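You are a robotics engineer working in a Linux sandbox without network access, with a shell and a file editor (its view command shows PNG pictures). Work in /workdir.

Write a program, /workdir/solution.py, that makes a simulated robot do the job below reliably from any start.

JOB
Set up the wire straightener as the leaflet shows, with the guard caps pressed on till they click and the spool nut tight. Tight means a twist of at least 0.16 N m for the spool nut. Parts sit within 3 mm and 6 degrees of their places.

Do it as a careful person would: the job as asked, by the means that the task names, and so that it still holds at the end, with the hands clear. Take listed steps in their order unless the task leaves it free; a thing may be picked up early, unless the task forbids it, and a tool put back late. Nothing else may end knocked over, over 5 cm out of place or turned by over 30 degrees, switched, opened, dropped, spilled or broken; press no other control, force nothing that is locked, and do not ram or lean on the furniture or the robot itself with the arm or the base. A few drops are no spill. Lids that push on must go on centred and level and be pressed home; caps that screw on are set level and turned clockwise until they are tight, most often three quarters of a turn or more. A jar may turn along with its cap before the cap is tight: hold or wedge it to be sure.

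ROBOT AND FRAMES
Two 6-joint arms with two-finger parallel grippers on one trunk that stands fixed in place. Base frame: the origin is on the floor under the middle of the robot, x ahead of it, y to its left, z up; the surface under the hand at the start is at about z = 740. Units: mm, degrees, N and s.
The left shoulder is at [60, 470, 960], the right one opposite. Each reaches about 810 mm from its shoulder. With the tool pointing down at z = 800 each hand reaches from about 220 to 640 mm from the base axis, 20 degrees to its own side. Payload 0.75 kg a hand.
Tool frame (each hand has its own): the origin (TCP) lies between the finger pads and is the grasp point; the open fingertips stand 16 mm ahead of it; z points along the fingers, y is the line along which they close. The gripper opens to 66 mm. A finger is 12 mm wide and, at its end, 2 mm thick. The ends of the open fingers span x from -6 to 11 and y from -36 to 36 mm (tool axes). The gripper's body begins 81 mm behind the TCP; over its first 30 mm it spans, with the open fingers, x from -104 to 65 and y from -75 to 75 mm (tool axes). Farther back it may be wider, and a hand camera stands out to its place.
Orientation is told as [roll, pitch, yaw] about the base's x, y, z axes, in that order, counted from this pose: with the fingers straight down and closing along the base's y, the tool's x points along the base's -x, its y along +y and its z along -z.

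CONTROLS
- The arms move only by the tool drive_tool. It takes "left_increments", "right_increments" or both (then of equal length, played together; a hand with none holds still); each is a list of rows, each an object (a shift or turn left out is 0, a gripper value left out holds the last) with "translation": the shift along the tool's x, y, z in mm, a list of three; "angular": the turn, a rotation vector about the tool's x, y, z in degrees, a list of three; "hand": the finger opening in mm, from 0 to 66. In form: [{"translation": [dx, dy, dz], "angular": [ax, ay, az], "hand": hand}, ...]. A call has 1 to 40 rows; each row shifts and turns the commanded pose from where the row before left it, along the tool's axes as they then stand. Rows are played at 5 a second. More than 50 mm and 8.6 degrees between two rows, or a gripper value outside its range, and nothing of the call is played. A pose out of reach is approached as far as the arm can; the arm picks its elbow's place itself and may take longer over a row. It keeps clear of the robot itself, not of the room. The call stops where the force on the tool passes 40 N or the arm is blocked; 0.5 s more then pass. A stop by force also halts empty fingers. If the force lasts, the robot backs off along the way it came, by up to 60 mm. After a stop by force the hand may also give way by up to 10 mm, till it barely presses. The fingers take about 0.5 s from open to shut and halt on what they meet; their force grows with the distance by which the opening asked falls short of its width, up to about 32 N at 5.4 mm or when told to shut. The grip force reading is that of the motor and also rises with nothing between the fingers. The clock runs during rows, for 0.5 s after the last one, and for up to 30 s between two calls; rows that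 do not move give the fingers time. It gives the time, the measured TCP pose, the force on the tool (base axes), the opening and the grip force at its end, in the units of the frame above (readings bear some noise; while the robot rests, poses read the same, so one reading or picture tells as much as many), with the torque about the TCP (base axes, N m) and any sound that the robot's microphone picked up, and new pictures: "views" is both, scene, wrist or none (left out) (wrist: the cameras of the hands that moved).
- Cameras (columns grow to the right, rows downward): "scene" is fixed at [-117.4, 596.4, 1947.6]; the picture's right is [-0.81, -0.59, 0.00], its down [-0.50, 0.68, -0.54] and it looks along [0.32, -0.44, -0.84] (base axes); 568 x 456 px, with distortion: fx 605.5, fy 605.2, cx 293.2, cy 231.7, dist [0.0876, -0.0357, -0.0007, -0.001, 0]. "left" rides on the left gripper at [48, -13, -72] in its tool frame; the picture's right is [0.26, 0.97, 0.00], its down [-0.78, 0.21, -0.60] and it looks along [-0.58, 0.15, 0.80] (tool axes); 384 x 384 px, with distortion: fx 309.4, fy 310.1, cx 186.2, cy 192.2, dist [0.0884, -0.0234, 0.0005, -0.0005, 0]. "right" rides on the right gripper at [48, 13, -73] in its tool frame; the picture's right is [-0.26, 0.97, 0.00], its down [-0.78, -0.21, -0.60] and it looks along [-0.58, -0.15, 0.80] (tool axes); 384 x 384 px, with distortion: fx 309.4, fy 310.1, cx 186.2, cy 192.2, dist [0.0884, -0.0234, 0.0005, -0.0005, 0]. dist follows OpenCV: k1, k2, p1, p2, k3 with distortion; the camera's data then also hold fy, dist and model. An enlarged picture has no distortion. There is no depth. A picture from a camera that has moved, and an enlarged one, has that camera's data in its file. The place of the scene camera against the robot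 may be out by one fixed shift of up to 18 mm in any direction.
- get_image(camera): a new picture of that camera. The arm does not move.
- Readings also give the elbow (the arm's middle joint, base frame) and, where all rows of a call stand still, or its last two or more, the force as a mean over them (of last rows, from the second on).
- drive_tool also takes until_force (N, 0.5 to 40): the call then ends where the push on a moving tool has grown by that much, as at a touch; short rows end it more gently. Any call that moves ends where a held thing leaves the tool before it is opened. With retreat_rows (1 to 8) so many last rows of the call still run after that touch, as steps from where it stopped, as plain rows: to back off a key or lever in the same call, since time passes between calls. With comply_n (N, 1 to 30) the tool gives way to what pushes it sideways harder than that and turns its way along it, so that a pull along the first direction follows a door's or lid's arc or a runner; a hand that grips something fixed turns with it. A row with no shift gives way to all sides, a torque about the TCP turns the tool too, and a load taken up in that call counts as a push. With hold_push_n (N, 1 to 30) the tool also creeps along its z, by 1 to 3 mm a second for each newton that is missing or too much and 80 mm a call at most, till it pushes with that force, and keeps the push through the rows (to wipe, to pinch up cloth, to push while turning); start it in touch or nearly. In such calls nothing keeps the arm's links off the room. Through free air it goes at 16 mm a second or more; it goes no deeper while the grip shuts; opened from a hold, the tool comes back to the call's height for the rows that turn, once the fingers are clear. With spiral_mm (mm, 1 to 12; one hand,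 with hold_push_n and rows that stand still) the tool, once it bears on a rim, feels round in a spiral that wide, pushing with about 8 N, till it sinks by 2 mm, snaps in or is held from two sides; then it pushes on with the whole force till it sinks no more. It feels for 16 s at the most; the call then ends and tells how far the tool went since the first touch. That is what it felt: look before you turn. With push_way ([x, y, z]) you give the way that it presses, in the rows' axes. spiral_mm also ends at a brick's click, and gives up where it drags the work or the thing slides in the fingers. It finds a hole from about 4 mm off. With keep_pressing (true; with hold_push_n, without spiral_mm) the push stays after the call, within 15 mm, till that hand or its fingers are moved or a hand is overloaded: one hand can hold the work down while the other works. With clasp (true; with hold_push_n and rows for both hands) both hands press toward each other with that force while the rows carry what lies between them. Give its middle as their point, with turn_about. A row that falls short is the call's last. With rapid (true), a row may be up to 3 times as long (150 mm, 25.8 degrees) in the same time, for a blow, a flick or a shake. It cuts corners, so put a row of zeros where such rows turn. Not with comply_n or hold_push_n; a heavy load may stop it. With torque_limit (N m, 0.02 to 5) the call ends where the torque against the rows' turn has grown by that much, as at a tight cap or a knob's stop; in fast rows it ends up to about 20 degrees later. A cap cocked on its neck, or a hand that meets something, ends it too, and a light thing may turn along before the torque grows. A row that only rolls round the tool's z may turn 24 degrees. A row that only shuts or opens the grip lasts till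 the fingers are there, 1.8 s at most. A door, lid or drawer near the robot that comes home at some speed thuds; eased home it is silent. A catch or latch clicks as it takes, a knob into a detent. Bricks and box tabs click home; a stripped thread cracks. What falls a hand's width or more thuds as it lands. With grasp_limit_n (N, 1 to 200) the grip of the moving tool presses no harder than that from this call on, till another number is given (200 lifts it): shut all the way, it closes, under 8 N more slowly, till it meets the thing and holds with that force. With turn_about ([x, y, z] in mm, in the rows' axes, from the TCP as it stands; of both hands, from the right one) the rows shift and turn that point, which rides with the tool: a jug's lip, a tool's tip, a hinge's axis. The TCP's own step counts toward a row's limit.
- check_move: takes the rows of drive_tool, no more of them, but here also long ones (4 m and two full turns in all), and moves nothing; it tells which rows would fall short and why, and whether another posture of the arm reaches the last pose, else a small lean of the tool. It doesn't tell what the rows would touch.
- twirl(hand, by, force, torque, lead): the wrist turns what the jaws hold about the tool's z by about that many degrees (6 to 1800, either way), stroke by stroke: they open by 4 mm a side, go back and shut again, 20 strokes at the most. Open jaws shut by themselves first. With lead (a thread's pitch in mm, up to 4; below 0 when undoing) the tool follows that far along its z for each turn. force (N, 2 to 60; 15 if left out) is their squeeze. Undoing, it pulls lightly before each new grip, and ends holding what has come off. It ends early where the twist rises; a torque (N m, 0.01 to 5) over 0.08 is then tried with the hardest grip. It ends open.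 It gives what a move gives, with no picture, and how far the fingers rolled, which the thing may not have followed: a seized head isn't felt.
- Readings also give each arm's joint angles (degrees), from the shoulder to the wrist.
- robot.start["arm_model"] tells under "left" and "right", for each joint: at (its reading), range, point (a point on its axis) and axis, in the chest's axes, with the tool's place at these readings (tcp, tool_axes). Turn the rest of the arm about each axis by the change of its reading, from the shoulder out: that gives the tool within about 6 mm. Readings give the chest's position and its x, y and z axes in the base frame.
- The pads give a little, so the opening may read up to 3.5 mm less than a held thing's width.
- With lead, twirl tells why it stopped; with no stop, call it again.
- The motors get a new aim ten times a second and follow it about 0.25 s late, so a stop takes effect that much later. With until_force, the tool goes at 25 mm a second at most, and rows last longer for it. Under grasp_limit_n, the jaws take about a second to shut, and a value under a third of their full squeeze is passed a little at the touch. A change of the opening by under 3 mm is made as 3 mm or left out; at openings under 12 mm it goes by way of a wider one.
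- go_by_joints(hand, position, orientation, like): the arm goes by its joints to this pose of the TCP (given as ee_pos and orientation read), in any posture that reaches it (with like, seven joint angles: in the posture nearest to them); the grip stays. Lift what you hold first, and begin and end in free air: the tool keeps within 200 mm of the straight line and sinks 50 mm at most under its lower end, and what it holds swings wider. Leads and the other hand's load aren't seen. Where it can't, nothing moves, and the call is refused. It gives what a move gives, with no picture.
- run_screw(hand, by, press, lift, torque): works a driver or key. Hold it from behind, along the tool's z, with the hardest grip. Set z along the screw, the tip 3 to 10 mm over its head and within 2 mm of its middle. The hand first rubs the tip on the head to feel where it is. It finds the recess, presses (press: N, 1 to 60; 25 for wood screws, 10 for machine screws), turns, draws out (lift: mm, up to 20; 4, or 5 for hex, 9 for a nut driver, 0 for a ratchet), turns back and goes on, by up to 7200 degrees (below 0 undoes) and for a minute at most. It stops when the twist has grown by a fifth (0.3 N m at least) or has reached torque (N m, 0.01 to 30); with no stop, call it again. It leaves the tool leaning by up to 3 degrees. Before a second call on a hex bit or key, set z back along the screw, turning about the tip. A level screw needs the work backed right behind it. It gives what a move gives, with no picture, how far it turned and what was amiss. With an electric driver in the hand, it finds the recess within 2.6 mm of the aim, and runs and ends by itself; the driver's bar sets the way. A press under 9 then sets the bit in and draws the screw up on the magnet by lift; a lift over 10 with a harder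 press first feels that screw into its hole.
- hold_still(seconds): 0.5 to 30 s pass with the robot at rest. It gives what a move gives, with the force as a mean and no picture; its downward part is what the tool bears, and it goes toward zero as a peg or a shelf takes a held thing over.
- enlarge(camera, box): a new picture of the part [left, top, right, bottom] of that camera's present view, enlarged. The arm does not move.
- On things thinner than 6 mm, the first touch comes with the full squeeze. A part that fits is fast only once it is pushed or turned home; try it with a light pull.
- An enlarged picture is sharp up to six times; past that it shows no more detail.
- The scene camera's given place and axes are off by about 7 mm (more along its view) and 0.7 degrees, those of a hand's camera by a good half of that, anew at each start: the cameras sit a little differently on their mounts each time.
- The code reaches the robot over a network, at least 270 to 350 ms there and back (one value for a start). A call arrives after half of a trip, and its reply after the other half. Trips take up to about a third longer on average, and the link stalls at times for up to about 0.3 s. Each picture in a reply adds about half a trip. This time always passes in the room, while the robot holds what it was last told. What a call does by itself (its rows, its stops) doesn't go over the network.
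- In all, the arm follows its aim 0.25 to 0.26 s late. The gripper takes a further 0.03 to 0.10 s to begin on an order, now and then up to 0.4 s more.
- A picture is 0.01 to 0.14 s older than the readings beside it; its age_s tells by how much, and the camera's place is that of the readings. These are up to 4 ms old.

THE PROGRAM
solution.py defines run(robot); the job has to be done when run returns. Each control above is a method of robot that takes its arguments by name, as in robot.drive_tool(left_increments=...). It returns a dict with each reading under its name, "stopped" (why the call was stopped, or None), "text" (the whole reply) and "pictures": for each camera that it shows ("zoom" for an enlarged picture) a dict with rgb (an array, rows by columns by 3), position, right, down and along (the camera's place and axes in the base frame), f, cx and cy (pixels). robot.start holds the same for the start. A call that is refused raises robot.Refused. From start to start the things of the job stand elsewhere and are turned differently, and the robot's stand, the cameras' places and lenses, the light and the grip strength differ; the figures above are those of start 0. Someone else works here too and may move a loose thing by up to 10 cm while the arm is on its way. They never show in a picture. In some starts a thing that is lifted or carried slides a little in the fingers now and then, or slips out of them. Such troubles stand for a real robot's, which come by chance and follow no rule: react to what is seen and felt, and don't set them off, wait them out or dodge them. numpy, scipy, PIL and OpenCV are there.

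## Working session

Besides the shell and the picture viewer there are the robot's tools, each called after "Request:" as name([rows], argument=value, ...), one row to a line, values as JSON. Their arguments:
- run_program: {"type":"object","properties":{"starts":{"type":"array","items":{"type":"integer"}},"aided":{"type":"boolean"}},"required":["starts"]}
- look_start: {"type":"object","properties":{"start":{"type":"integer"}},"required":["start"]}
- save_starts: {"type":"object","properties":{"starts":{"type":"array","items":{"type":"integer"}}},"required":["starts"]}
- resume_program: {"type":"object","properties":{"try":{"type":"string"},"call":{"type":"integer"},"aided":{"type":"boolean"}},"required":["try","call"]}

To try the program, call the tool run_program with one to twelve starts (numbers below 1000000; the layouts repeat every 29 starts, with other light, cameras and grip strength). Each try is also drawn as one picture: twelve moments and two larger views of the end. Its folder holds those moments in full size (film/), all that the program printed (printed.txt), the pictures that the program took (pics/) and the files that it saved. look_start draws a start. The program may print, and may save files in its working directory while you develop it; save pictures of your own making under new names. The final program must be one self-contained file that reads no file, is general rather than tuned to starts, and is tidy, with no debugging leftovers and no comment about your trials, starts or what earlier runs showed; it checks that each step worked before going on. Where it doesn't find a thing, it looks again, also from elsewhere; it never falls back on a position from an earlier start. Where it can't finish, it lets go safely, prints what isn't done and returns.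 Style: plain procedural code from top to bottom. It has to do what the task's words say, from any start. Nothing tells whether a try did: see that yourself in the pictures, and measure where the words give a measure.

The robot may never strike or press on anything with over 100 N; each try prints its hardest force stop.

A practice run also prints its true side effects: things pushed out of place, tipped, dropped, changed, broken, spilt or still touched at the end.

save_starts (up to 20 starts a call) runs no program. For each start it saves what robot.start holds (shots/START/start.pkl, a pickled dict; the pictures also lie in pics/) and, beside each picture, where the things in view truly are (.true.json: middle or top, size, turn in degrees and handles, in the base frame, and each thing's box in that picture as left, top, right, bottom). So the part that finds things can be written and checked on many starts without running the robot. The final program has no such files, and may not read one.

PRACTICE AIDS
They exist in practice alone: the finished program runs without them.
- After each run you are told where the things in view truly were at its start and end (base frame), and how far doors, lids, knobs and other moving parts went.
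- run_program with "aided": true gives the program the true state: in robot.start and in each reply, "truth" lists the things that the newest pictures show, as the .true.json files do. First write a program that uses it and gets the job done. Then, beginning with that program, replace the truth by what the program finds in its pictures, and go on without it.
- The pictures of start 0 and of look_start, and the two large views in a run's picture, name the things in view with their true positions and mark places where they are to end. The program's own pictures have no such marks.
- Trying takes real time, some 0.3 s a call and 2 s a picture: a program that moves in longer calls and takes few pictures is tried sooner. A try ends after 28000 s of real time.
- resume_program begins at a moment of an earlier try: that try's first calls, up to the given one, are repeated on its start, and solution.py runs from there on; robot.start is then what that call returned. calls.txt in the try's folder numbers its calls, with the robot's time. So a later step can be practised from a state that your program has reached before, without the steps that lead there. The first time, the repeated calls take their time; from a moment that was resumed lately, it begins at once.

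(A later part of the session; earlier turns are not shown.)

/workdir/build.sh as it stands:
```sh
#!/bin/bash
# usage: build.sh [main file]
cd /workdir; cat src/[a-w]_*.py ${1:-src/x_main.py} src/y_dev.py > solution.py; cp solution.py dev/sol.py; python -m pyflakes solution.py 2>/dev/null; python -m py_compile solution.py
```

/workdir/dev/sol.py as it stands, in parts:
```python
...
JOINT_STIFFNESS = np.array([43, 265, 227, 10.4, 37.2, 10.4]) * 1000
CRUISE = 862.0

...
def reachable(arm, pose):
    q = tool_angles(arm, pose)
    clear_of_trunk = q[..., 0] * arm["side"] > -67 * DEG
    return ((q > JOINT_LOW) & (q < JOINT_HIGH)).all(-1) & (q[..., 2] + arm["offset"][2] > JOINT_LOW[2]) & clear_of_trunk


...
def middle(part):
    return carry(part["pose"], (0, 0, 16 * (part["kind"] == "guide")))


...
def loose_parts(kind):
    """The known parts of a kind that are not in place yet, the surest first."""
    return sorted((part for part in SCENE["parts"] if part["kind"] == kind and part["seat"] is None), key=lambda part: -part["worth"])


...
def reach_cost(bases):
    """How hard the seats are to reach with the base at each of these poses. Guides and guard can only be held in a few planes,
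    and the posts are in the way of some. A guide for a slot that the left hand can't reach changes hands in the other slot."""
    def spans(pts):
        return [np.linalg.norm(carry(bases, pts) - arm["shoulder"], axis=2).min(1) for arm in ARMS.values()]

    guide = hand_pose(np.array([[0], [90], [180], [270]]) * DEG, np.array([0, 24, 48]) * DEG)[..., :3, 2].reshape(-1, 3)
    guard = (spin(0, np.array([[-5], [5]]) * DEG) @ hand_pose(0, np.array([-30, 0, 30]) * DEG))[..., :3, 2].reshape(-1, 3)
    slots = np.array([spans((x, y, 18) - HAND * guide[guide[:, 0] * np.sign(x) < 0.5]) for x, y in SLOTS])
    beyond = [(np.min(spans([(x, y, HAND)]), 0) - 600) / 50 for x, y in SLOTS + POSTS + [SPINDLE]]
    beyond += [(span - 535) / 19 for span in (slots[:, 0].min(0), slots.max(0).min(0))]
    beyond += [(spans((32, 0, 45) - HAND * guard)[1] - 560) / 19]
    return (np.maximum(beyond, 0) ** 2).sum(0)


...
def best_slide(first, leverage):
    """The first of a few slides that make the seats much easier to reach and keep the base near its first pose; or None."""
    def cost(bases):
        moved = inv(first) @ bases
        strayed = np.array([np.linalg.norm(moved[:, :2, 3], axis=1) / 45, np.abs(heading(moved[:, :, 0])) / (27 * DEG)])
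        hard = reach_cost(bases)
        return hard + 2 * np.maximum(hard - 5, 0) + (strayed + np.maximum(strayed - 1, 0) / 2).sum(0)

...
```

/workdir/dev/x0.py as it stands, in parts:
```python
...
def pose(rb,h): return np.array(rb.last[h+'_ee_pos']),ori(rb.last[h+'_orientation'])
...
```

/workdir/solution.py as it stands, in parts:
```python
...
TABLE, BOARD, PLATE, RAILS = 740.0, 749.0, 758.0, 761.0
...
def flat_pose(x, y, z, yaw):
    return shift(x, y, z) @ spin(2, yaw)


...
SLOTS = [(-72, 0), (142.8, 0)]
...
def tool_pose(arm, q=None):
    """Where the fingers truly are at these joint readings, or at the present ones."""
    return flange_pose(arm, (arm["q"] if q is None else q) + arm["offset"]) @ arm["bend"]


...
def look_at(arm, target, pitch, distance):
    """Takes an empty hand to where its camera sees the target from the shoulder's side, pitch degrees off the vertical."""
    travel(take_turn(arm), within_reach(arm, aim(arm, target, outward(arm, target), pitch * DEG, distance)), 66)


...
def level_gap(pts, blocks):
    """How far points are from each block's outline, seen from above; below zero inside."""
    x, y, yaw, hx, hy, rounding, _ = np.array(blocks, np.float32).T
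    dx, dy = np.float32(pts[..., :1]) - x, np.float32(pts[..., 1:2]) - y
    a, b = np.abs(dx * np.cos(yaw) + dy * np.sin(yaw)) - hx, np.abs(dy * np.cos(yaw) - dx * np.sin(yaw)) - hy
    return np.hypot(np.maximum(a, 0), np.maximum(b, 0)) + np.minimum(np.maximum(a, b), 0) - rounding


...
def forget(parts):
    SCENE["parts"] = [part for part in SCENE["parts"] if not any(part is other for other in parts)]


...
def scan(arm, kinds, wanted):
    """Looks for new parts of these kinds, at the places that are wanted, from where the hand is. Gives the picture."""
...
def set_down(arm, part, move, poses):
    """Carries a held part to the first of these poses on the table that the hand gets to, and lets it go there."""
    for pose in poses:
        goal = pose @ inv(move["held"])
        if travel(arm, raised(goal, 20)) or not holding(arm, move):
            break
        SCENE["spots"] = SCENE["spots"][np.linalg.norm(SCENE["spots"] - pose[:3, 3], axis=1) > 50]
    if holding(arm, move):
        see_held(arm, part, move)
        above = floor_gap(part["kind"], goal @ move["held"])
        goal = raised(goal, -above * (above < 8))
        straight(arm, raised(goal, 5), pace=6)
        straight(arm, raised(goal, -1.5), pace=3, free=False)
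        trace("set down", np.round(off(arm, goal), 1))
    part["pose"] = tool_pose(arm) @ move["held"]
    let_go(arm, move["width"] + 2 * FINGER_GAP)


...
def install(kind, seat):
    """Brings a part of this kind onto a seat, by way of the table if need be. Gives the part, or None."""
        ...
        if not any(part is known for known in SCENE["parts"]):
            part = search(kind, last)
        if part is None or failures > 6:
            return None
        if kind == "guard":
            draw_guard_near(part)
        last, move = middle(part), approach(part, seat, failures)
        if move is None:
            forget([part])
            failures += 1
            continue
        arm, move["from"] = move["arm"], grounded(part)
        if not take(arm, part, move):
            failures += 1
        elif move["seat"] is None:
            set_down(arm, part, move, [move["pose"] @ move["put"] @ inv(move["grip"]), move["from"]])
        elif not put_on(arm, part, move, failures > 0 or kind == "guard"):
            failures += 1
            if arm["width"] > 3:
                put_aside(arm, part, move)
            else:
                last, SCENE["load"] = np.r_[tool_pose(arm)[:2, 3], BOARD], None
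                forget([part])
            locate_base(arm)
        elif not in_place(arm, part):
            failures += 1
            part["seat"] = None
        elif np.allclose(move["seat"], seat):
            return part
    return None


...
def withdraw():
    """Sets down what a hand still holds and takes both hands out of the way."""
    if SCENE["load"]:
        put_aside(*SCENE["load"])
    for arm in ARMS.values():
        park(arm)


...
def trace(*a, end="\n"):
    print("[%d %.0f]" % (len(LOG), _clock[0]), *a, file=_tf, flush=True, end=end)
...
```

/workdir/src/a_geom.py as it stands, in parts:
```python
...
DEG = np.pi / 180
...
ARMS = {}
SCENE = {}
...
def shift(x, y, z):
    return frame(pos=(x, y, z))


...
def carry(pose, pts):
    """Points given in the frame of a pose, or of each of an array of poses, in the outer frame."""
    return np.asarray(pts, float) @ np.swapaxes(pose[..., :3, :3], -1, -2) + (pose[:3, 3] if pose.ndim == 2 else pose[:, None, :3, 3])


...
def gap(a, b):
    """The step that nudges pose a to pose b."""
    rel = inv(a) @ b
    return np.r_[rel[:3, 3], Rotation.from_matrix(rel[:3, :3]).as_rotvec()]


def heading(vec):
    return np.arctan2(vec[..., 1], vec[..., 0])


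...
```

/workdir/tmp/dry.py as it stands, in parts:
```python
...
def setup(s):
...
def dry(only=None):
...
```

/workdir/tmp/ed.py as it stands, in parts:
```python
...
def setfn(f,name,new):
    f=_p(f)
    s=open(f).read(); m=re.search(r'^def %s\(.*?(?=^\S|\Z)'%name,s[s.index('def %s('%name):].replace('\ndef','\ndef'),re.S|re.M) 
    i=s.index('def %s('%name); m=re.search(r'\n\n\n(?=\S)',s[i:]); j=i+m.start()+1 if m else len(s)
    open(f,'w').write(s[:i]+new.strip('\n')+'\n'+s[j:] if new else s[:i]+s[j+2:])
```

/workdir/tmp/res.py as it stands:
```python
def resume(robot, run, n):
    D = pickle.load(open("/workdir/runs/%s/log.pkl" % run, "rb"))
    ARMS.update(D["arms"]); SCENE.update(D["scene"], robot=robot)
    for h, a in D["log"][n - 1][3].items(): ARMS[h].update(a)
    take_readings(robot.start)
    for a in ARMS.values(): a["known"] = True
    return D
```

Request:
resume_program(try="023_start158", call=90)

```text
start 158: the program ran to its end; ended at 200 s after 70 calls; force stops 0; side effects: none; picture: runs/026_start158/film.png
truly, at the start (base frame, mm): straightener base middle [495.0, 7.0, 779.0], turned -87.0 degrees; brake ring middle [481.0, 387.0, 754.0], turned -148.0 degrees; wire spool middle [587.0, 385.0, 766.0], turned -71.0 degrees; brass roller middle [458.0, -318.0, 758.0], turned -79.0 degrees; nylon roller middle [402.0, -233.0, 758.0], turned -145.0 degrees; brass roller middle [481.0, -195.0, 749.0], turned -40.0 degrees; nylon roller middle [469.0, -390.0, 758.0], turned -100.0 degrees; brass roller middle [629.0, -185.0, 749.0], turned -121.0 degrees; roller guard middle [556.0, -353.0, 764.0], turned -96.0 degrees; wire guide middle [427.0, 296.0, 773.0], turned -91.0 degrees; wire guide middle [426.0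, 231.0, 773.0], turned -91.0 degrees; spool nut middle [361.0, 417.0, 748.0], turned -140.0 degrees; guard cap middle [466.0, 286.0, 757.0], turned 168.0 degrees; guard cap middle [396.0, 302.0, 757.0], turned -90.0 degrees; roller board middle [477.0, -344.0, 750.0], turned -96.0 degrees; spool board middle [503.0, 314.0, 751.0], turned -91.0 degrees
truly, at the end (base frame, mm): straightener base middle [495.0, 7.0, 779.0], turned -87.0 degrees; brake ring middle [481.0, 387.0, 754.0], turned -148.0 degrees; wire spool middle [587.0, 385.0, 766.0], turned -71.0 degrees; brass roller middle [458.0, -318.0, 758.0], turned -79.0 degrees; nylon roller middle [402.0, -233.0, 758.0], turned -145.0 degrees; brass roller middle [481.0, -195.0, 749.0], turned -40.0 degrees; nylon roller middle [469.0, -390.0, 758.0], turned -100.0 degrees; brass roller middle [629.0, -185.0, 749.0], turned -121.0 degrees; roller guard middle [556.0, -353.0, 764.0], turned -96.0 degrees; wire guide middle [427.0, 296.0, 773.0], turned -91.0 degrees; wire guide middle [426.0, 231.0, 773.0], turned -91.0 degrees; guard cap middle [466.0, 286.0, 757.0], turned 168.0 degrees; guard cap middle [396.0, 302.0, 757.0], turned -90.0 degrees; roller board middle [477.0, -344.0, 750.0], turned -96.0 degrees; spool board middle [503.0, 314.0, 751.0], turned -91.0 degrees
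```

```bash
cd /workdir; cat runs/026*/trace.txt | cut -c7-230 | head -40
```

```text
left 64 60 55 [435. -68. 783.] every row is in reach
left 67 60 55 [407. -87. 783.] every row is in reach
left 70 60 55 [ 377. -104.  783.] every row is in reach
left 73 60 55 [ 347. -120.  783.] every row is in reach
left 76 60 55 [ 315. -134.  783.] left hand would fall short: row 2, 3 (row 2: the arm would meet the robot's body; short by 29.0 mm and 2.0 degrees; no clear posture reaches the last pose from here; it does with the tool tu
left 80 60 55 [ 273. -151.  783.] left hand would fall short: row 2, 3 (row 2: the arm would meet the robot's body; short by 74.0 mm and 7.0 degrees; no clear posture reaches the last pose from here)
left 85 60 55 [ 218. -167.  783.] left hand would fall short: row 2, 3 (row 2: the arm would meet the robot's body; short by 124.0 mm and 10.0 degrees; no clear posture reaches the last pose from here)
left 64 56 66 [437. -57. 785.] left hand would fall short: row 1, 2, 3 (row 1: joint 6 at its end (1 is at the shoulder); short by 135.0 mm and 57.0 degrees; another posture of the arm reaches the last pose)
left 67 56 66 [408. -76. 785.] left hand would fall short: row 1, 2, 3 (row 1: joint 6 at its end (1 is at the shoulder); short by 137.0 mm and 57.0 degrees; another posture of the arm reaches the last pose)
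left 70 56 66 [379. -93. 785.] left hand would fall short: row 1, 2, 3 (row 1: joint 6 at its end (1 is at the shoulder); short by 138.0 mm and 55.0 degrees; another posture of the arm reaches the last pose)
left 73 56 66 [ 350. -109.  785.] left hand would fall short: row 1, 2, 3 (row 1: joint 6 at its end (1 is at the shoulder); short by 140.0 mm and 55.0 degrees; another posture of the arm reaches the last pose)
left 76 56 66 [ 319. -123.  785.] left hand would fall short: row 1, 2, 3 (row 1: joint 6 at its end (1 is at the shoulder); short by 142.0 mm and 54.0 degrees; no clear posture reaches the last pose from here; it does with 
left 80 56 66 [ 277. -140.  785.] left hand would fall short: row 1, 2, 3 (row 1: joint 6 at its end (1 is at the shoulder); short by 145.0 mm and 54.0 degrees; no clear posture reaches the last pose from here)
left 85 56 66 [ 223. -157.  785.] left hand would fall short: row 1, 2, 3 (row 1: joint 6 at its end (1 is at the shoulder); short by 148.0 mm and 53.0 degrees; no clear posture reaches the last pose from here)
left 64 63 43 [416. -47. 788.] every row is in reach
left 67 63 43 [389. -65. 788.] every row is in reach
left 70 63 43 [360. -82. 788.] every row is in reach
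left 73 63 43 [331. -97. 788.] left hand would fall short: row 3 (row 3: the arm would meet the robot's body; short by 7.0 mm and 0.0 degrees; no clear posture reaches the last pose from here; it does with the tool turned by
left 76 63 43 [ 301. -110.  788.] left hand would fall short: row 3 (row 3: the arm would meet the robot's body; short by 19.0 mm and 0.0 degrees; no clear posture reaches the last pose from here; it does with the tool turne
left 80 63 43 [ 260. -125.  788.] left hand would fall short: row 3 (row 3: the arm would meet the robot's body; short by 19.0 mm and 0.0 degrees; no clear posture reaches the last pose from here; it does with the tool turne
left 85 63 43 [ 207. -141.  788.] left hand would fall short: row 3 (row 3: the arm would meet the robot's body; short by 30.0 mm and 0.0 degrees; no clear posture reaches the last pose from here)
left 64 45 70 [291.  -3. 803.] every row is in reach
left 67 45 70 [266. -14. 803.] every row is in reach
left 70 45 70 [240. -24. 803.] every row is in reach
left 73 45 70 [214. -33. 803.] every row is in reach
left 76 45 70 [187. -41. 803.] left hand would fall short: row 2, 3 (row 2: the arm would meet the robot's body; short by 9.0 mm and 1.0 degrees; no clear posture reaches the last pose from here)
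left 80 45 70 [151. -48. 803.] left hand would fall short: row 2, 3 (row 2: the arm would meet the robot's body; short by 46.0 mm and 5.0 degrees; no clear posture reaches the last pose from here)
left 85 45 70 [106. -54. 803.] left hand would fall short: row 2, 3 (row 2: the arm would meet the robot's body; short by 90.0 mm and 10.0 degrees; no clear posture reaches the last pose from here)
left 64 30 90 [262.  55. 840.] every row is in reach
left 67 30 90 [240.  45. 840.] every row is in reach
left 70 30 90 [218.  36. 840.] every row is in reach
left 73 30 90 [195.  29. 840.] every row is in reach
left 76 30 90 [172.  22. 840.] left hand would fall short: row 3 (row 3: the arm would meet the robot's body; short by 13.0 mm and 0.0 degrees; no clear posture reaches the last pose from here)
left 80 30 90 [140.  16. 840.] left hand would fall short: row 3 (row 3: the arm would meet the robot's body; short by 14.0 mm and 0.0 degrees; no clear posture reaches the last pose from here)
left 85 30 90 [100.  10. 840.] left hand would fall short: row 3 (row 3: the arm would meet the robot's body; short by 14.0 mm and 0.0 degrees; no clear posture reaches the last pose from here)
right 64 60 55 [435.  68. 783.] every row is in reach
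right 67 60 55 [407.  87. 783.] every row is in reach
right 70 60 55 [377. 104. 783.] every row is in reach
right 73 60 55 [347. 120. 783.] every row is in reach
right 76 60 55 [315. 134. 783.] right hand would fall short: row 2, 3 (row 2: the arm would meet the robot's body; short by 28.0 mm and 2.0 degrees; no clear posture reaches the last pose from here; it does with the tool tur
```

```bash
cd /workdir; cat > tmp/e1.py <<'EOF'
import sys; sys.path.insert(0,'/workdir/tmp'); from ed import *
sub('d_arm','q[..., 0] * arm["side"] > -67 * DEG','q[..., 0] * arm["side"] > -SWING')
sub('d_arm','CRUISE = 862.0','SWING, CRUISE = 71 * DEG, 862.0')
sub('i_base','''    def spans(pts):
        return [np.linalg.norm(carry(bases, pts) - arm["shoulder"], axis=2).min(1) for arm in ARMS.values()]
''','''    def spans(wrists):
        ways = [(carry(bases, wrists) - arm["shoulder"]) * (1, -arm["side"], 1) for arm in ARMS.values()]
        return [(np.linalg.norm(way, axis=2) + 900 * np.maximum(0, heading(way) + 2 * DEG - SWING)).min(1) for way in ways]
''')
sub('i_base','np.array([0, 24, 48]) * DEG','np.array([0, 18, 33, 48]) * DEG')
EOF
./py tmp/e1.py; ./build.sh; grep -n "def heading" -A3 src/a_geom.py; cat > tmp/t40.py <<'EOF'
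from dry import *
import io
from multiprocessing import Pool
def one(s):
    sol._tf=io.StringIO()
    setup(s); first=SCENE['base']; n=0; c0=reach_cost(first[None])[0]
    for k in range(24):
        m=best_slide(first,.42)
        if m is None: break
        n+=1; SCENE['base']=m[2]
    bases=SCENE['base'][None]
    g=loose_parts('guard')[0]
    if np.linalg.norm((middle(g)-ARMS['right']['shoulder'])[:2])>590: g['pose']=shift(-24,0,0)@g['pose']
    return '%2d drags %d moved %s cost %.1f>%.1f '%(s,n,np.round(gap(first,SCENE['base'])/np.r_[1,1,1,DEG,DEG,DEG])[[0,1,5]],c0,reach_cost(bases)[0])+dry(('guide','guard'))
if __name__=='__main__':
    with Pool(4) as P:
        for r in P.imap(one,list(map(int,sys.argv[1:])) or range(29)): print(r,flush=True)
EOF
./py tmp/t40.py
```

```text
73:def heading(vec):
74-    return np.arctan2(vec[..., 1], vec[..., 0])
75-
76-
 0 drags 0 moved [-0.  0.  0.] cost 2.6>2.6 gui: l10(18>18) | gui: l6(0>0) | gua: r6(6>6)
 1 drags 0 moved [0. 0. 0.] cost 0.0>0.0 gui: l15(6>6) r9(11>11) | gui: l6(6>6) | gua: r8(6>6)
 2 drags 0 moved [-0.  0.  0.] cost 0.3>0.3 gui: l12(30>30) | gui: l7(6>6) | gua: r6(0>0)
 3 drags 2 moved [-14. -83. -27.] cost 71.9>1.3 gui: l18(18>18) r10(30>30) | gui: l7(18>18) | gua: r11(18>18)
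 4 drags 4 moved [ -8. -84.  23.] cost 35.0>1.3 gui: l17(18>18) r9(30>30) | gui: l8(18>18) | gua: r12(30>30)
 5 drags 1 moved [ 11.  26. -12.] cost 4.5>0.8 gui: l16(0>0) r10(24>24) | gui: l6(6>6) | gua: r10(6>6)
 6 drags 1 moved [-12. -19.  -8.] cost 15.3>1.8 gui: l12(36>36) | gui: l7(18>18) | gua: r12(18>18)
 7 drags 3 moved [ 11. -62.  13.] cost 15.1>0.0 gui: l16(11>11) r9(30>30) | gui: l7(6>6) | gua: r7(11>11)
 8 drags 0 moved [-0. -0.  0.] cost 0.1>0.1 gui: l16(6>6) r9(24>24) | gui: l7(6>6) | gua: r6(6>6)
 9 drags 1 moved [-27. -24. -12.] cost 17.7>0.4 gui: l17(18>18) r9(30>30) | gui: l8(18>18) | gua: r7(6>6)
10 drags 1 moved [ 25. -14.   7.] cost 4.6>0.3 gui: l15(6>6) r8(24>24) | gui: l7(6>6) | gua: r6(0>0)
11 drags 0 moved [-0.  0.  0.] cost 0.4>0.4 gui: l15(11>11) r8(11>11) | gui: l7(11>11) | gua: r6(0>0)
12 drags 1 moved [ 8.  9. -4.] cost 6.7>2.3 gui: l11(35>35) | gui: l6(0>0) | gua: r7(11>11)
13 drags 4 moved [  5. -69.  16.] cost 17.7>0.0 gui: l16(6>6) r9(30>30) | gui: l7(6>6) | gua: r7(11>11)
14 drags 2 moved [-14.  -5. -21.] cost 11.7>0.0 gui: l8(24>24) | gui: l7(11>11) | gua: r6(6>6)
15 drags 0 moved [-0.  0.  0.] cost 0.8>0.8 gui: l16(11>11) r9(11>11) | gui: l7(11>11) | gua: r6(0>0)
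16 drags 0 moved [0. 0. 0.] cost 0.5>0.5 gui: l18(18>18) r10(30>30) | gui: l7(18>18) | gua: r7(6>6)
17 drags 4 moved [-71.  38.  42.] cost 93.0>0.6 gui: l11(24>24) | gui: l7(18>18) | gua: r13(24>24)
18 drags 0 moved [-0.  0.  0.] cost 0.4>0.4 gui: l17(35>35) r7(6>6) | gui: l10(35>35) | gua: r6(0>0)
19 drags 0 moved [0. 0. 0.] cost 2.5>2.5 gui: l21(29>29) r11(30>30) | gui: l9(29>29) | gua: r7(11>11)
20 drags 0 moved [0. 0. 0.] cost 3.2>3.2 gui: l20(11>11) r13(36>36) | gui: l7(11>11) | gua: r9(24>24) | cap none
21 drags 0 moved [ 0. -0.  0.] cost 3.2>3.2 gui: l16(6>6) r9(24>24) | gui: l7(6>6) | gua: r6(0>0)
22 drags 1 moved [ 22. -15.   7.] cost 3.6>0.1 gui: l15(6>6) r8(17>17) | gui: l7(6>6) | gua: r6(0>0)
23 drags 0 moved [-0.  0.  0.] cost 2.2>2.2 gui: l16(18>18) r8(24>24) | gui: l7(18>18) | gua: r11(8>8)
24 drags 0 moved [0. 0. 0.] cost 1.5>1.5 gui: l17(6>6) r10(30>30) | gui: l7(6>6) | gua: r6(6>6) | nut none
25 drags 1 moved [ 23. -25.  12.] cost 4.4>0.3 gui: l7(18>18) | gui: l7(6>6) | gua: r8(24>24)
26 drags 1 moved [22. 16.  7.] cost 4.8>0.7 gui: l9(11>11) | gui: l6(0>0) | gua: r7(11>11)
27 drags 1 moved [ 19. -25.  12.] cost 4.8>0.4 gui: l7(18>18) | gui: l7(6>6) | gua: r7(18>18)
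28 drags 0 moved [ 0.  0. -0.] cost 0.3>0.3 gui: l17(18>18) r9(24>24) | gui: l8(18>18) | gua: r6(0>0)
```

```bash
cd /workdir; cat > tmp/e1.py <<'EOF'
import sys; sys.path.insert(0,'/workdir/tmp'); from ed import *
sub('i_base','np.array([0, 18, 33, 48]) * DEG','np.array([0, 24, 36, 48]) * DEG')
sub('i_base','(strayed + np.maximum(strayed - 1, 0) / 2).sum(0)','(strayed + 3 * np.clip(strayed - 1, 0, 0.3)).sum(0)')
EOF
./py tmp/e1.py; ./build.sh; ./py tmp/t40.py
```

```text
 0 drags 0 moved [-0.  0.  0.] cost 0.5>0.5 gui: l10(18>18) | gui: l6(0>0) | gua: r6(6>6)
 1 drags 0 moved [0. 0. 0.] cost 0.0>0.0 gui: l15(6>6) r9(11>11) | gui: l6(6>6) | gua: r8(6>6)
 2 drags 0 moved [-0.  0.  0.] cost 0.0>0.0 gui: l12(30>30) | gui: l7(6>6) | gua: r6(0>0)
 3 drags 2 moved [-14. -83. -27.] cost 71.9>1.3 gui: l18(18>18) r10(30>30) | gui: l7(18>18) | gua: r11(18>18)
 4 drags 4 moved [ -8. -84.  23.] cost 35.0>1.3 gui: l17(18>18) r9(30>30) | gui: l8(18>18) | gua: r12(30>30)
 5 drags 1 moved [ 11.  26. -12.] cost 4.5>0.8 gui: l16(0>0) r10(24>24) | gui: l6(6>6) | gua: r10(6>6)
 6 drags 1 moved [-12. -19.  -8.] cost 15.3>1.8 gui: l12(36>36) | gui: l7(18>18) | gua: r12(18>18)
 7 drags 3 moved [ 20. -73.   9.] cost 15.1>0.0 gui: l16(11>11) r9(24>24) | gui: l7(11>11) | gua: r6(6>6)
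 8 drags 0 moved [-0. -0.  0.] cost 0.1>0.1 gui: l16(6>6) r9(24>24) | gui: l7(6>6) | gua: r6(6>6)
 9 drags 1 moved [-27. -24. -12.] cost 17.7>0.4 gui: l17(18>18) r9(30>30) | gui: l8(18>18) | gua: r7(6>6)
10 drags 0 moved [ 0.  0. -0.] cost 1.7>1.7 gui: l18(6>6) r11(29>29) | gui: l7(6>6) | gua: r6(0>0)
11 drags 0 moved [-0.  0.  0.] cost 0.0>0.0 gui: l15(11>11) r8(11>11) | gui: l7(11>11) | gua: r6(0>0)
12 drags 1 moved [ 8.  9. -4.] cost 5.3>1.4 gui: l11(35>35) | gui: l6(0>0) | gua: r7(11>11)
13 drags 3 moved [ 41. -82. -12.] cost 17.7>1.0 gui: l17(11>11) r10(18>18) | gui: l7(11>11) | gua: r6(0>0)
14 drags 2 moved [-14.  -5. -21.] cost 6.0>0.0 gui: l8(24>24) | gui: l7(11>11) | gua: r6(6>6)
15 drags 0 moved [-0.  0.  0.] cost 0.0>0.0 gui: l16(11>11) r9(11>11) | gui: l7(11>11) | gua: r6(0>0)
16 drags 0 moved [0. 0. 0.] cost 0.5>0.5 gui: l18(18>18) r10(30>30) | gui: l7(18>18) | gua: r7(6>6)
17 drags 4 moved [-71.  38.  42.] cost 93.0>0.6 gui: l11(24>24) | gui: l7(18>18) | gua: r13(24>24)
18 drags 0 moved [-0.  0.  0.] cost 0.4>0.4 gui: l17(35>35) r7(6>6) | gui: l10(35>35) | gua: r6(0>0)
19 drags 0 moved [0. 0. 0.] cost 2.5>2.5 gui: l21(29>29) r11(30>30) | gui: l9(29>29) | gua: r7(11>11)
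20 drags 0 moved [0. 0. 0.] cost 3.2>3.2 gui: l20(11>11) r13(36>36) | gui: l7(11>11) | gua: r9(24>24) | cap none
21 drags 0 moved [ 0. -0.  0.] cost 1.0>1.0 gui: l16(6>6) r9(24>24) | gui: l7(6>6) | gua: r6(0>0)
22 drags 0 moved [-0.  0.  0.] cost 1.3>1.3 gui: l16(6>6) r9(24>24) | gui: l7(6>6) | gua: r6(0>0)
23 drags 0 moved [-0.  0.  0.] cost 2.2>2.2 gui: l16(18>18) r8(24>24) | gui: l7(18>18) | gua: r11(8>8)
24 drags 0 moved [0. 0. 0.] cost 0.9>0.9 gui: l17(6>6) r10(30>30) | gui: l7(6>6) | gua: r6(6>6) | nut none
25 drags 1 moved [ 23. -25.  12.] cost 4.4>0.3 gui: l7(18>18) | gui: l7(6>6) | gua: r8(24>24)
26 drags 0 moved [0. 0. 0.] cost 1.7>1.7 gui: l11(18>18) | gui: l6(0>0) | gua: r7(11>11)
27 drags 1 moved [ 19. -25.  12.] cost 4.8>0.4 gui: l7(18>18) | gui: l7(6>6) | gua: r7(18>18)
28 drags 0 moved [ 0.  0. -0.] cost 0.3>0.3 gui: l17(18>18) r9(24>24) | gui: l8(18>18) | gua: r6(0>0)
```

```bash
cd /workdir; cat > tmp/e1.py <<'EOF'
import sys; sys.path.insert(0,'/workdir/tmp'); from ed import *
sub('i_base','(strayed + 3 * np.clip(strayed - 1, 0, 0.3)).sum(0)','(strayed + np.maximum(strayed - 1, 0)).sum(0)')
setfn('f_survey','search','''
def look_for(kind, target):
    """Looks for parts of this kind round a place, with the nearer hand."""
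    arm = ARMS["left" if target[1] > 0 else "right"]
    look_at(arm, target, np.clip(np.linalg.norm((target - arm["shoulder"])[:2]) / 12 - 16, 0, 42), 290)
    scan(arm, [kind], lambda place: level_gap(place, [one for one in SCENE["fixtures"] if one[6] > 800]).min() > 0)


def avoid(place):
    """Sets nothing down near this place any more."""
    SCENE["spots"] = SCENE["spots"][np.linalg.norm((SCENE["spots"] - place)[:, :2], axis=1) > 50]


def lose(part, place):
    """Gives up what was known of a part and looks for it where it last was."""
    forget([part])
    avoid(place)
    look_for(part["kind"], np.r_[place[:2], BOARD])


def search(kind, near):
    """Looks over the table twice, outward from a place, until a loose part of this kind is known. Gives it, or None."""
    for xs, ys in (((-170, -45, 80), range(-480, 481, 160)), ((-110, 15, 130), range(-400, 401, 160))):
        targets = [np.array([SCENE["boards"][0][0, 3] + x, y, BOARD]) for x in xs for y in ys]
        for target in sorted(targets, key=lambda place: np.linalg.norm(place - near)):
            if not loose_parts(kind):
                look_for(kind, target)
    return (loose_parts(kind) or [None])[0]
''')
sub('h_act','''        SCENE["spots"] = SCENE["spots"][np.linalg.norm(SCENE["spots"] - pose[:3, 3], axis=1) > 50]
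''','''        avoid(pose[:3, 3])
''')
sub('h_act','''            forget([part])
            failures += 1
            continue
''','''            lose(part, last)
            failures += 1
            continue
''')
sub('h_act','''                last, SCENE["load"] = np.r_[tool_pose(arm)[:2, 3], BOARD], None
                forget([part])
''','''                last, SCENE["load"] = tool_pose(arm)[:3, 3], None
                lose(part, last)
''')
EOF
./py tmp/e1.py; ./build.sh; ./py tmp/t40.py 3 4 6 7 13 17; cat tmp/res.py >> solution.py; cat >> solution.py <<'EOF'

def _run(robot):
    D = resume(robot, "023_start158", 103)
    SCENE["base"] = [p for p in D["pics"] if p["call"] <= 103][-1]["base"]
    SCENE["load"] = None
    best = lambda k: max(D["pics"][k]["fits"], key=lambda f: f[0])[1]
    SCENE["parts"] += [{"kind": "guide", "pose": best(29), "worth": 1.2, "seat": None}, {"kind": "guide", "pose": flat_pose(310, 0, 751, 0), "worth": 1.3, "seat": None}]
    for x, y in SLOTS[::-1]:
        trace("RESULT", install("guide", shift(x, y, 0)) is not None)
    withdraw()
EOF
sed -n 98,106p runs/023_start158/calls.txt
```

```text
 3 drags 2 moved [-14. -83. -27.] cost 71.9>1.3 gui: l18(18>18) r10(30>30) | gui: l7(18>18) | gua: r11(18>18)
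 4 drags 4 moved [ -8. -84.  23.] cost 35.0>1.3 gui: l17(18>18) r9(30>30) | gui: l8(18>18) | gua: r12(30>30)
 6 drags 1 moved [-12. -19.  -8.] cost 15.3>1.8 gui: l12(36>36) | gui: l7(18>18) | gua: r12(18>18)
 7 drags 3 moved [ 11. -62.  13.] cost 15.1>0.0 gui: l16(11>11) r9(30>30) | gui: l7(6>6) | gua: r7(11>11)
13 drags 4 moved [  5. -69.  16.] cost 17.7>0.0 gui: l16(6>6) r9(30>30) | gui: l7(6>6) | gua: r7(11>11)
17 drags 4 moved [-71.  38.  42.] cost 93.0>0.6 gui: l11(24>24) | gui: l7(18>18) | gua: r13(24>24)
98 198.9 s enlarge
99 200.6 s drive_tool
100 201.8 s drive_tool
101 203.6 s drive_tool
102 205.2 s drive_tool
103 209.8 s drive_tool
104 214.2 s drive_tool
105 214.5 s enlarge
106 221.8 s drive_tool
```

Request:
resume_program(try="023_start158", call=103)

```text
start 158: the program ran to its end; ended at 363 s after 72 calls; force stops 0; side effects: none; picture: runs/027_start158/film.png
truly, at the start (base frame, mm): straightener base middle [495.0, 7.0, 779.0], turned -87.0 degrees; brake ring middle [481.0, 387.0, 754.0], turned -148.0 degrees; wire spool middle [587.0, 385.0, 766.0], turned -71.0 degrees; brass roller middle [458.0, -318.0, 758.0], turned -79.0 degrees; nylon roller middle [402.0, -233.0, 758.0], turned -145.0 degrees; brass roller middle [481.0, -195.0, 749.0], turned -40.0 degrees; nylon roller middle [469.0, -390.0, 758.0], turned -100.0 degrees; brass roller middle [629.0, -185.0, 749.0], turned -121.0 degrees; roller guard middle [556.0, -353.0, 764.0], turned -96.0 degrees; wire guide middle [427.0, 296.0, 773.0], turned -91.0 degrees; wire guide middle [426.0, 231.0, 773.0], turned -91.0 degrees; spool nut middle [361.0, 417.0, 748.0], turned -140.0 degrees; guard cap middle [466.0, 286.0, 757.0], turned 168.0 degrees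; guard cap middle [396.0, 302.0, 757.0], turned -90.0 degrees; roller board middle [477.0, -344.0, 750.0], turned -96.0 degrees; spool board middle [503.0, 314.0, 751.0], turned -91.0 degrees
truly, at the end (base frame, mm): straightener base middle [495.0, 7.0, 779.0], turned -87.0 degrees; brake ring middle [481.0, 386.0, 754.0], turned -148.0 degrees; wire spool middle [587.0, 385.0, 766.0], turned -71.0 degrees; brass roller middle [458.0, -318.0, 758.0], turned -79.0 degrees; nylon roller middle [402.0, -233.0, 758.0], turned -145.0 degrees; brass roller middle [481.0, -195.0, 749.0], turned -40.0 degrees; nylon roller middle [469.0, -390.0, 758.0], turned -100.0 degrees; brass roller middle [629.0, -185.0, 749.0], turned -121.0 degrees; roller guard middle [556.0, -353.0, 764.0], turned -96.0 degrees; wire guide middle [491.0, 79.0, 769.0], turned 93.0 degrees; wire guide middle [503.0, -136.0, 769.0], turned -87.0 degrees; spool nut middle [361.0, 417.0, 748.0], turned -140.0 degrees; guard cap middle [466.0, 286.0, 757.0], turned 168.0 degrees; guard cap middle [396.0, 302.0, 757.0], turned -90.0 degrees; roller board middle [477.0, -344.0, 750.0], turned -96.0 degrees; spool board middle [503.0, 314.0, 751.0], turned -91.0 degrees
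```

```bash
cd /workdir; cat runs/027*/trace.txt | cut -c1-150 | head -80
```

```text
[2 214] examine 0 guide 0.04 [-0.4  5.  -4.6] 3 gap -4.9
[5 218] scan 2 guide guide [326.  22. 740.] 89 1.00
[8 230] examine 3 guide -0.05 [-4.4 -1.2  3.6] 2 gap 4.0
[11 236] scan 5 guide guide [423. 231. 778.] 1 1.30
[13 243] examine 6 guide 1.21 [ 0.  -1.7 -0.2] 0 gap 1.8
[13 243] plan left 34.4 tilt 48 > 42 lift 0 [390. 160. 744.]
[15 248] take [ 0.4  0.1 -0.1] [16 249] width -1.3
[19 258] held 7 0.70 [0.4 0.4 0.3] [-1.1  0.3 -0.1]
[21 261] set down [ 1.2 -0.9 -0.8]
[27 279] examine 8 guide 0.98 [ 0.5  0.  -0.2] 90 gap -0.9
[27 279] plan right 17.5 tilt 42 > 48 lift 0 seat
[31 286] take [ 0.9 -0.4 -0.3] [32 288] width -1.3
[35 296] held 9 0.70 [-0.7  0.1 -0.6] [ 0.5  0.4 -0.5]
[36 296] base 10 0.96 142 [ 0.6 -0.3 -1.   0.2 -0.4 -0.2]
[39 300] ready [-0.8  0.   0.4]
[40 302] feel 0 [-0.6 -0.5 -2.1] [-6.2 -1.8  6.3]
[41 303] feel 0 [-0.4 -0.4 -5.9] [-5.1  0.   5. ]
[42 304] down [0.4 0.1 1.2] [-2.  -2.9  6.1]
[46 309] base 11 0.96 184 [-0.1 -0.1 -0.1 -0.   0.  -0.1]
[48 311] placed 12 0.91 [ 0.2  0.4 -0.  -0.1  0.1 -0. ]
[48 311] RESULT True
[51 324] examine 13 guide 0.97 [-4.5 -3.6  3.1] 90 gap -1.3
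[51 324] plan left 18.0 tilt 48 > 42 lift 0 seat
[54 331] take [ 0.7 -0.8 -0.1] [55 332] width -1.3
[58 342] held 14 0.76 [-0.  -0.2 -1.1] [ 0.2 -0.   0.9]
[59 342] base 15 0.87 131 [-0.4 -1.8 -0.1 -0.5  0.5 -0.1]
[61 346] ready [-0.3  0.6 -0.9]
[62 347] feel 0 [-0.3  0.2 -1.4] [-8.5  4.5  6.1]
[63 349] feel 0 [ 0.1  0.4 -4.5] [-6.1  2.7  4.5]
[64 350] down [ 0.7 -0.   1.3] [-0.8  1.2  4.5]
[68 355] base 16 0.90 197 [-0.1  0.3  0.1  0.1 -0.   0. ]
[70 356] placed 17 0.91 [-0.2 -0.3  0.3 -0.2 -0.2 -0.1]
[70 356] RESULT True
[72 363] real 203
```

```bash
cd /workdir; cat > tmp/e1.py <<'EOF'
import sys; sys.path.insert(0,'/workdir/tmp'); from ed import *
sub('i_base','''    beyond += [(span - 535) / 19 for span in (slots[:, 0].min(0), slots.max(0).min(0))]
''','''    beyond += [(span - 535) / 19 for span in slots.min(1)]
    beyond += [np.minimum((slots.max(0).min(0) - np.maximum(535, slots.min(1).max(0))) / 19, 2.2)]
''')
sub('i_base',"A guide for a slot that the left hand can't reach changes hands in the other slot.","It helps if one hand reaches both slots, so that a guide can change hands in one.")
EOF
./py tmp/e1.py; ./build.sh; ./py tmp/t40.py
```

```text
 0 drags 0 moved [-0.  0.  0.] cost 0.5>0.5 gui: l10(18>18) | gui: l6(0>0) | gua: r6(6>6)
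 1 drags 0 moved [0. 0. 0.] cost 0.0>0.0 gui: l15(6>6) r9(11>11) | gui: l6(6>6) | gua: r8(6>6)
 2 drags 0 moved [-0.  0.  0.] cost 0.0>0.0 gui: l12(30>30) | gui: l7(6>6) | gua: r6(0>0)
 3 drags 2 moved [-14. -83. -27.] cost 71.9>1.3 gui: l18(18>18) r10(30>30) | gui: l7(18>18) | gua: r11(18>18)
 4 drags 4 moved [ -8. -84.  23.] cost 34.9>1.3 gui: l17(18>18) r9(30>30) | gui: l8(18>18) | gua: r12(30>30)
 5 drags 1 moved [ 11.  26. -12.] cost 4.5>0.8 gui: l16(0>0) r10(24>24) | gui: l6(6>6) | gua: r10(6>6)
 6 drags 1 moved [-12. -19.  -8.] cost 6.1>1.8 gui: l12(36>36) | gui: l7(18>18) | gua: r12(18>18)
 7 drags 0 moved [-0.  0.  0.] cost 5.1>5.1 gui: l33(48>42)TABLE r18(42>48) | gui: l7(18>18) | gua: r9(29>29)
 8 drags 0 moved [-0. -0.  0.] cost 0.1>0.1 gui: l16(6>6) r9(24>24) | gui: l7(6>6) | gua: r6(6>6)
 9 drags 1 moved [-27. -24. -12.] cost 17.7>0.4 gui: l17(18>18) r9(30>30) | gui: l8(18>18) | gua: r7(6>6)
10 drags 0 moved [ 0.  0. -0.] cost 1.7>1.7 gui: l18(6>6) r11(29>29) | gui: l7(6>6) | gua: r6(0>0)
11 drags 0 moved [-0.  0.  0.] cost 0.0>0.0 gui: l15(11>11) r8(11>11) | gui: l7(11>11) | gua: r6(0>0)
12 drags 1 moved [ 8.  9. -4.] cost 4.8>1.4 gui: l11(35>35) | gui: l6(0>0) | gua: r7(11>11)
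13 drags 0 moved [ 0. -0.  0.] cost 5.0>5.0 gui: l32(48>42)TABLE r16(48>42) | gui: l7(11>11) | gua: r9(24>24)
14 drags 0 moved [ 0. -0.  0.] cost 4.8>4.8 gui: l22(11>11) r15(24>24) | gui: l7(11>11) | gua: r6(6>6)
15 drags 0 moved [-0.  0.  0.] cost 0.0>0.0 gui: l16(11>11) r9(11>11) | gui: l7(11>11) | gua: r6(0>0)
16 drags 0 moved [0. 0. 0.] cost 0.5>0.5 gui: l18(18>18) r10(30>30) | gui: l7(18>18) | gua: r7(6>6)
17 drags 4 moved [-71.  38.  42.] cost 92.9>0.6 gui: l11(24>24) | gui: l7(18>18) | gua: r13(24>24)
18 drags 0 moved [-0.  0.  0.] cost 0.4>0.4 gui: l17(35>35) r7(6>6) | gui: l10(35>35) | gua: r6(0>0)
19 drags 0 moved [0. 0. 0.] cost 2.4>2.4 gui: l21(29>29) r11(30>30) | gui: l9(29>29) | gua: r7(11>11)
20 drags 0 moved [0. 0. 0.] cost 3.2>3.2 gui: l20(11>11) r13(36>36) | gui: l7(11>11) | gua: r9(24>24) | cap none
21 drags 0 moved [ 0. -0.  0.] cost 1.0>1.0 gui: l16(6>6) r9(24>24) | gui: l7(6>6) | gua: r6(0>0)
22 drags 0 moved [-0.  0.  0.] cost 1.3>1.3 gui: l16(6>6) r9(24>24) | gui: l7(6>6) | gua: r6(0>0)
23 drags 0 moved [-0.  0.  0.] cost 2.2>2.2 gui: l16(18>18) r8(24>24) | gui: l7(18>18) | gua: r11(8>8)
24 drags 0 moved [0. 0. 0.] cost 0.9>0.9 gui: l17(6>6) r10(30>30) | gui: l7(6>6) | gua: r6(6>6) | nut none
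25 drags 1 moved [ 23. -25.  12.] cost 4.4>0.3 gui: l7(18>18) | gui: l7(6>6) | gua: r8(24>24)
26 drags 0 moved [0. 0. 0.] cost 1.7>1.7 gui: l11(18>18) | gui: l6(0>0) | gua: r7(11>11)
27 drags 1 moved [ 19. -25.  12.] cost 4.8>0.4 gui: l7(18>18) | gui: l7(6>6) | gua: r7(18>18)
28 drags 0 moved [ 0.  0. -0.] cost 0.3>0.3 gui: l17(18>18) r9(24>24) | gui: l8(18>18) | gua: r6(0>0)
```

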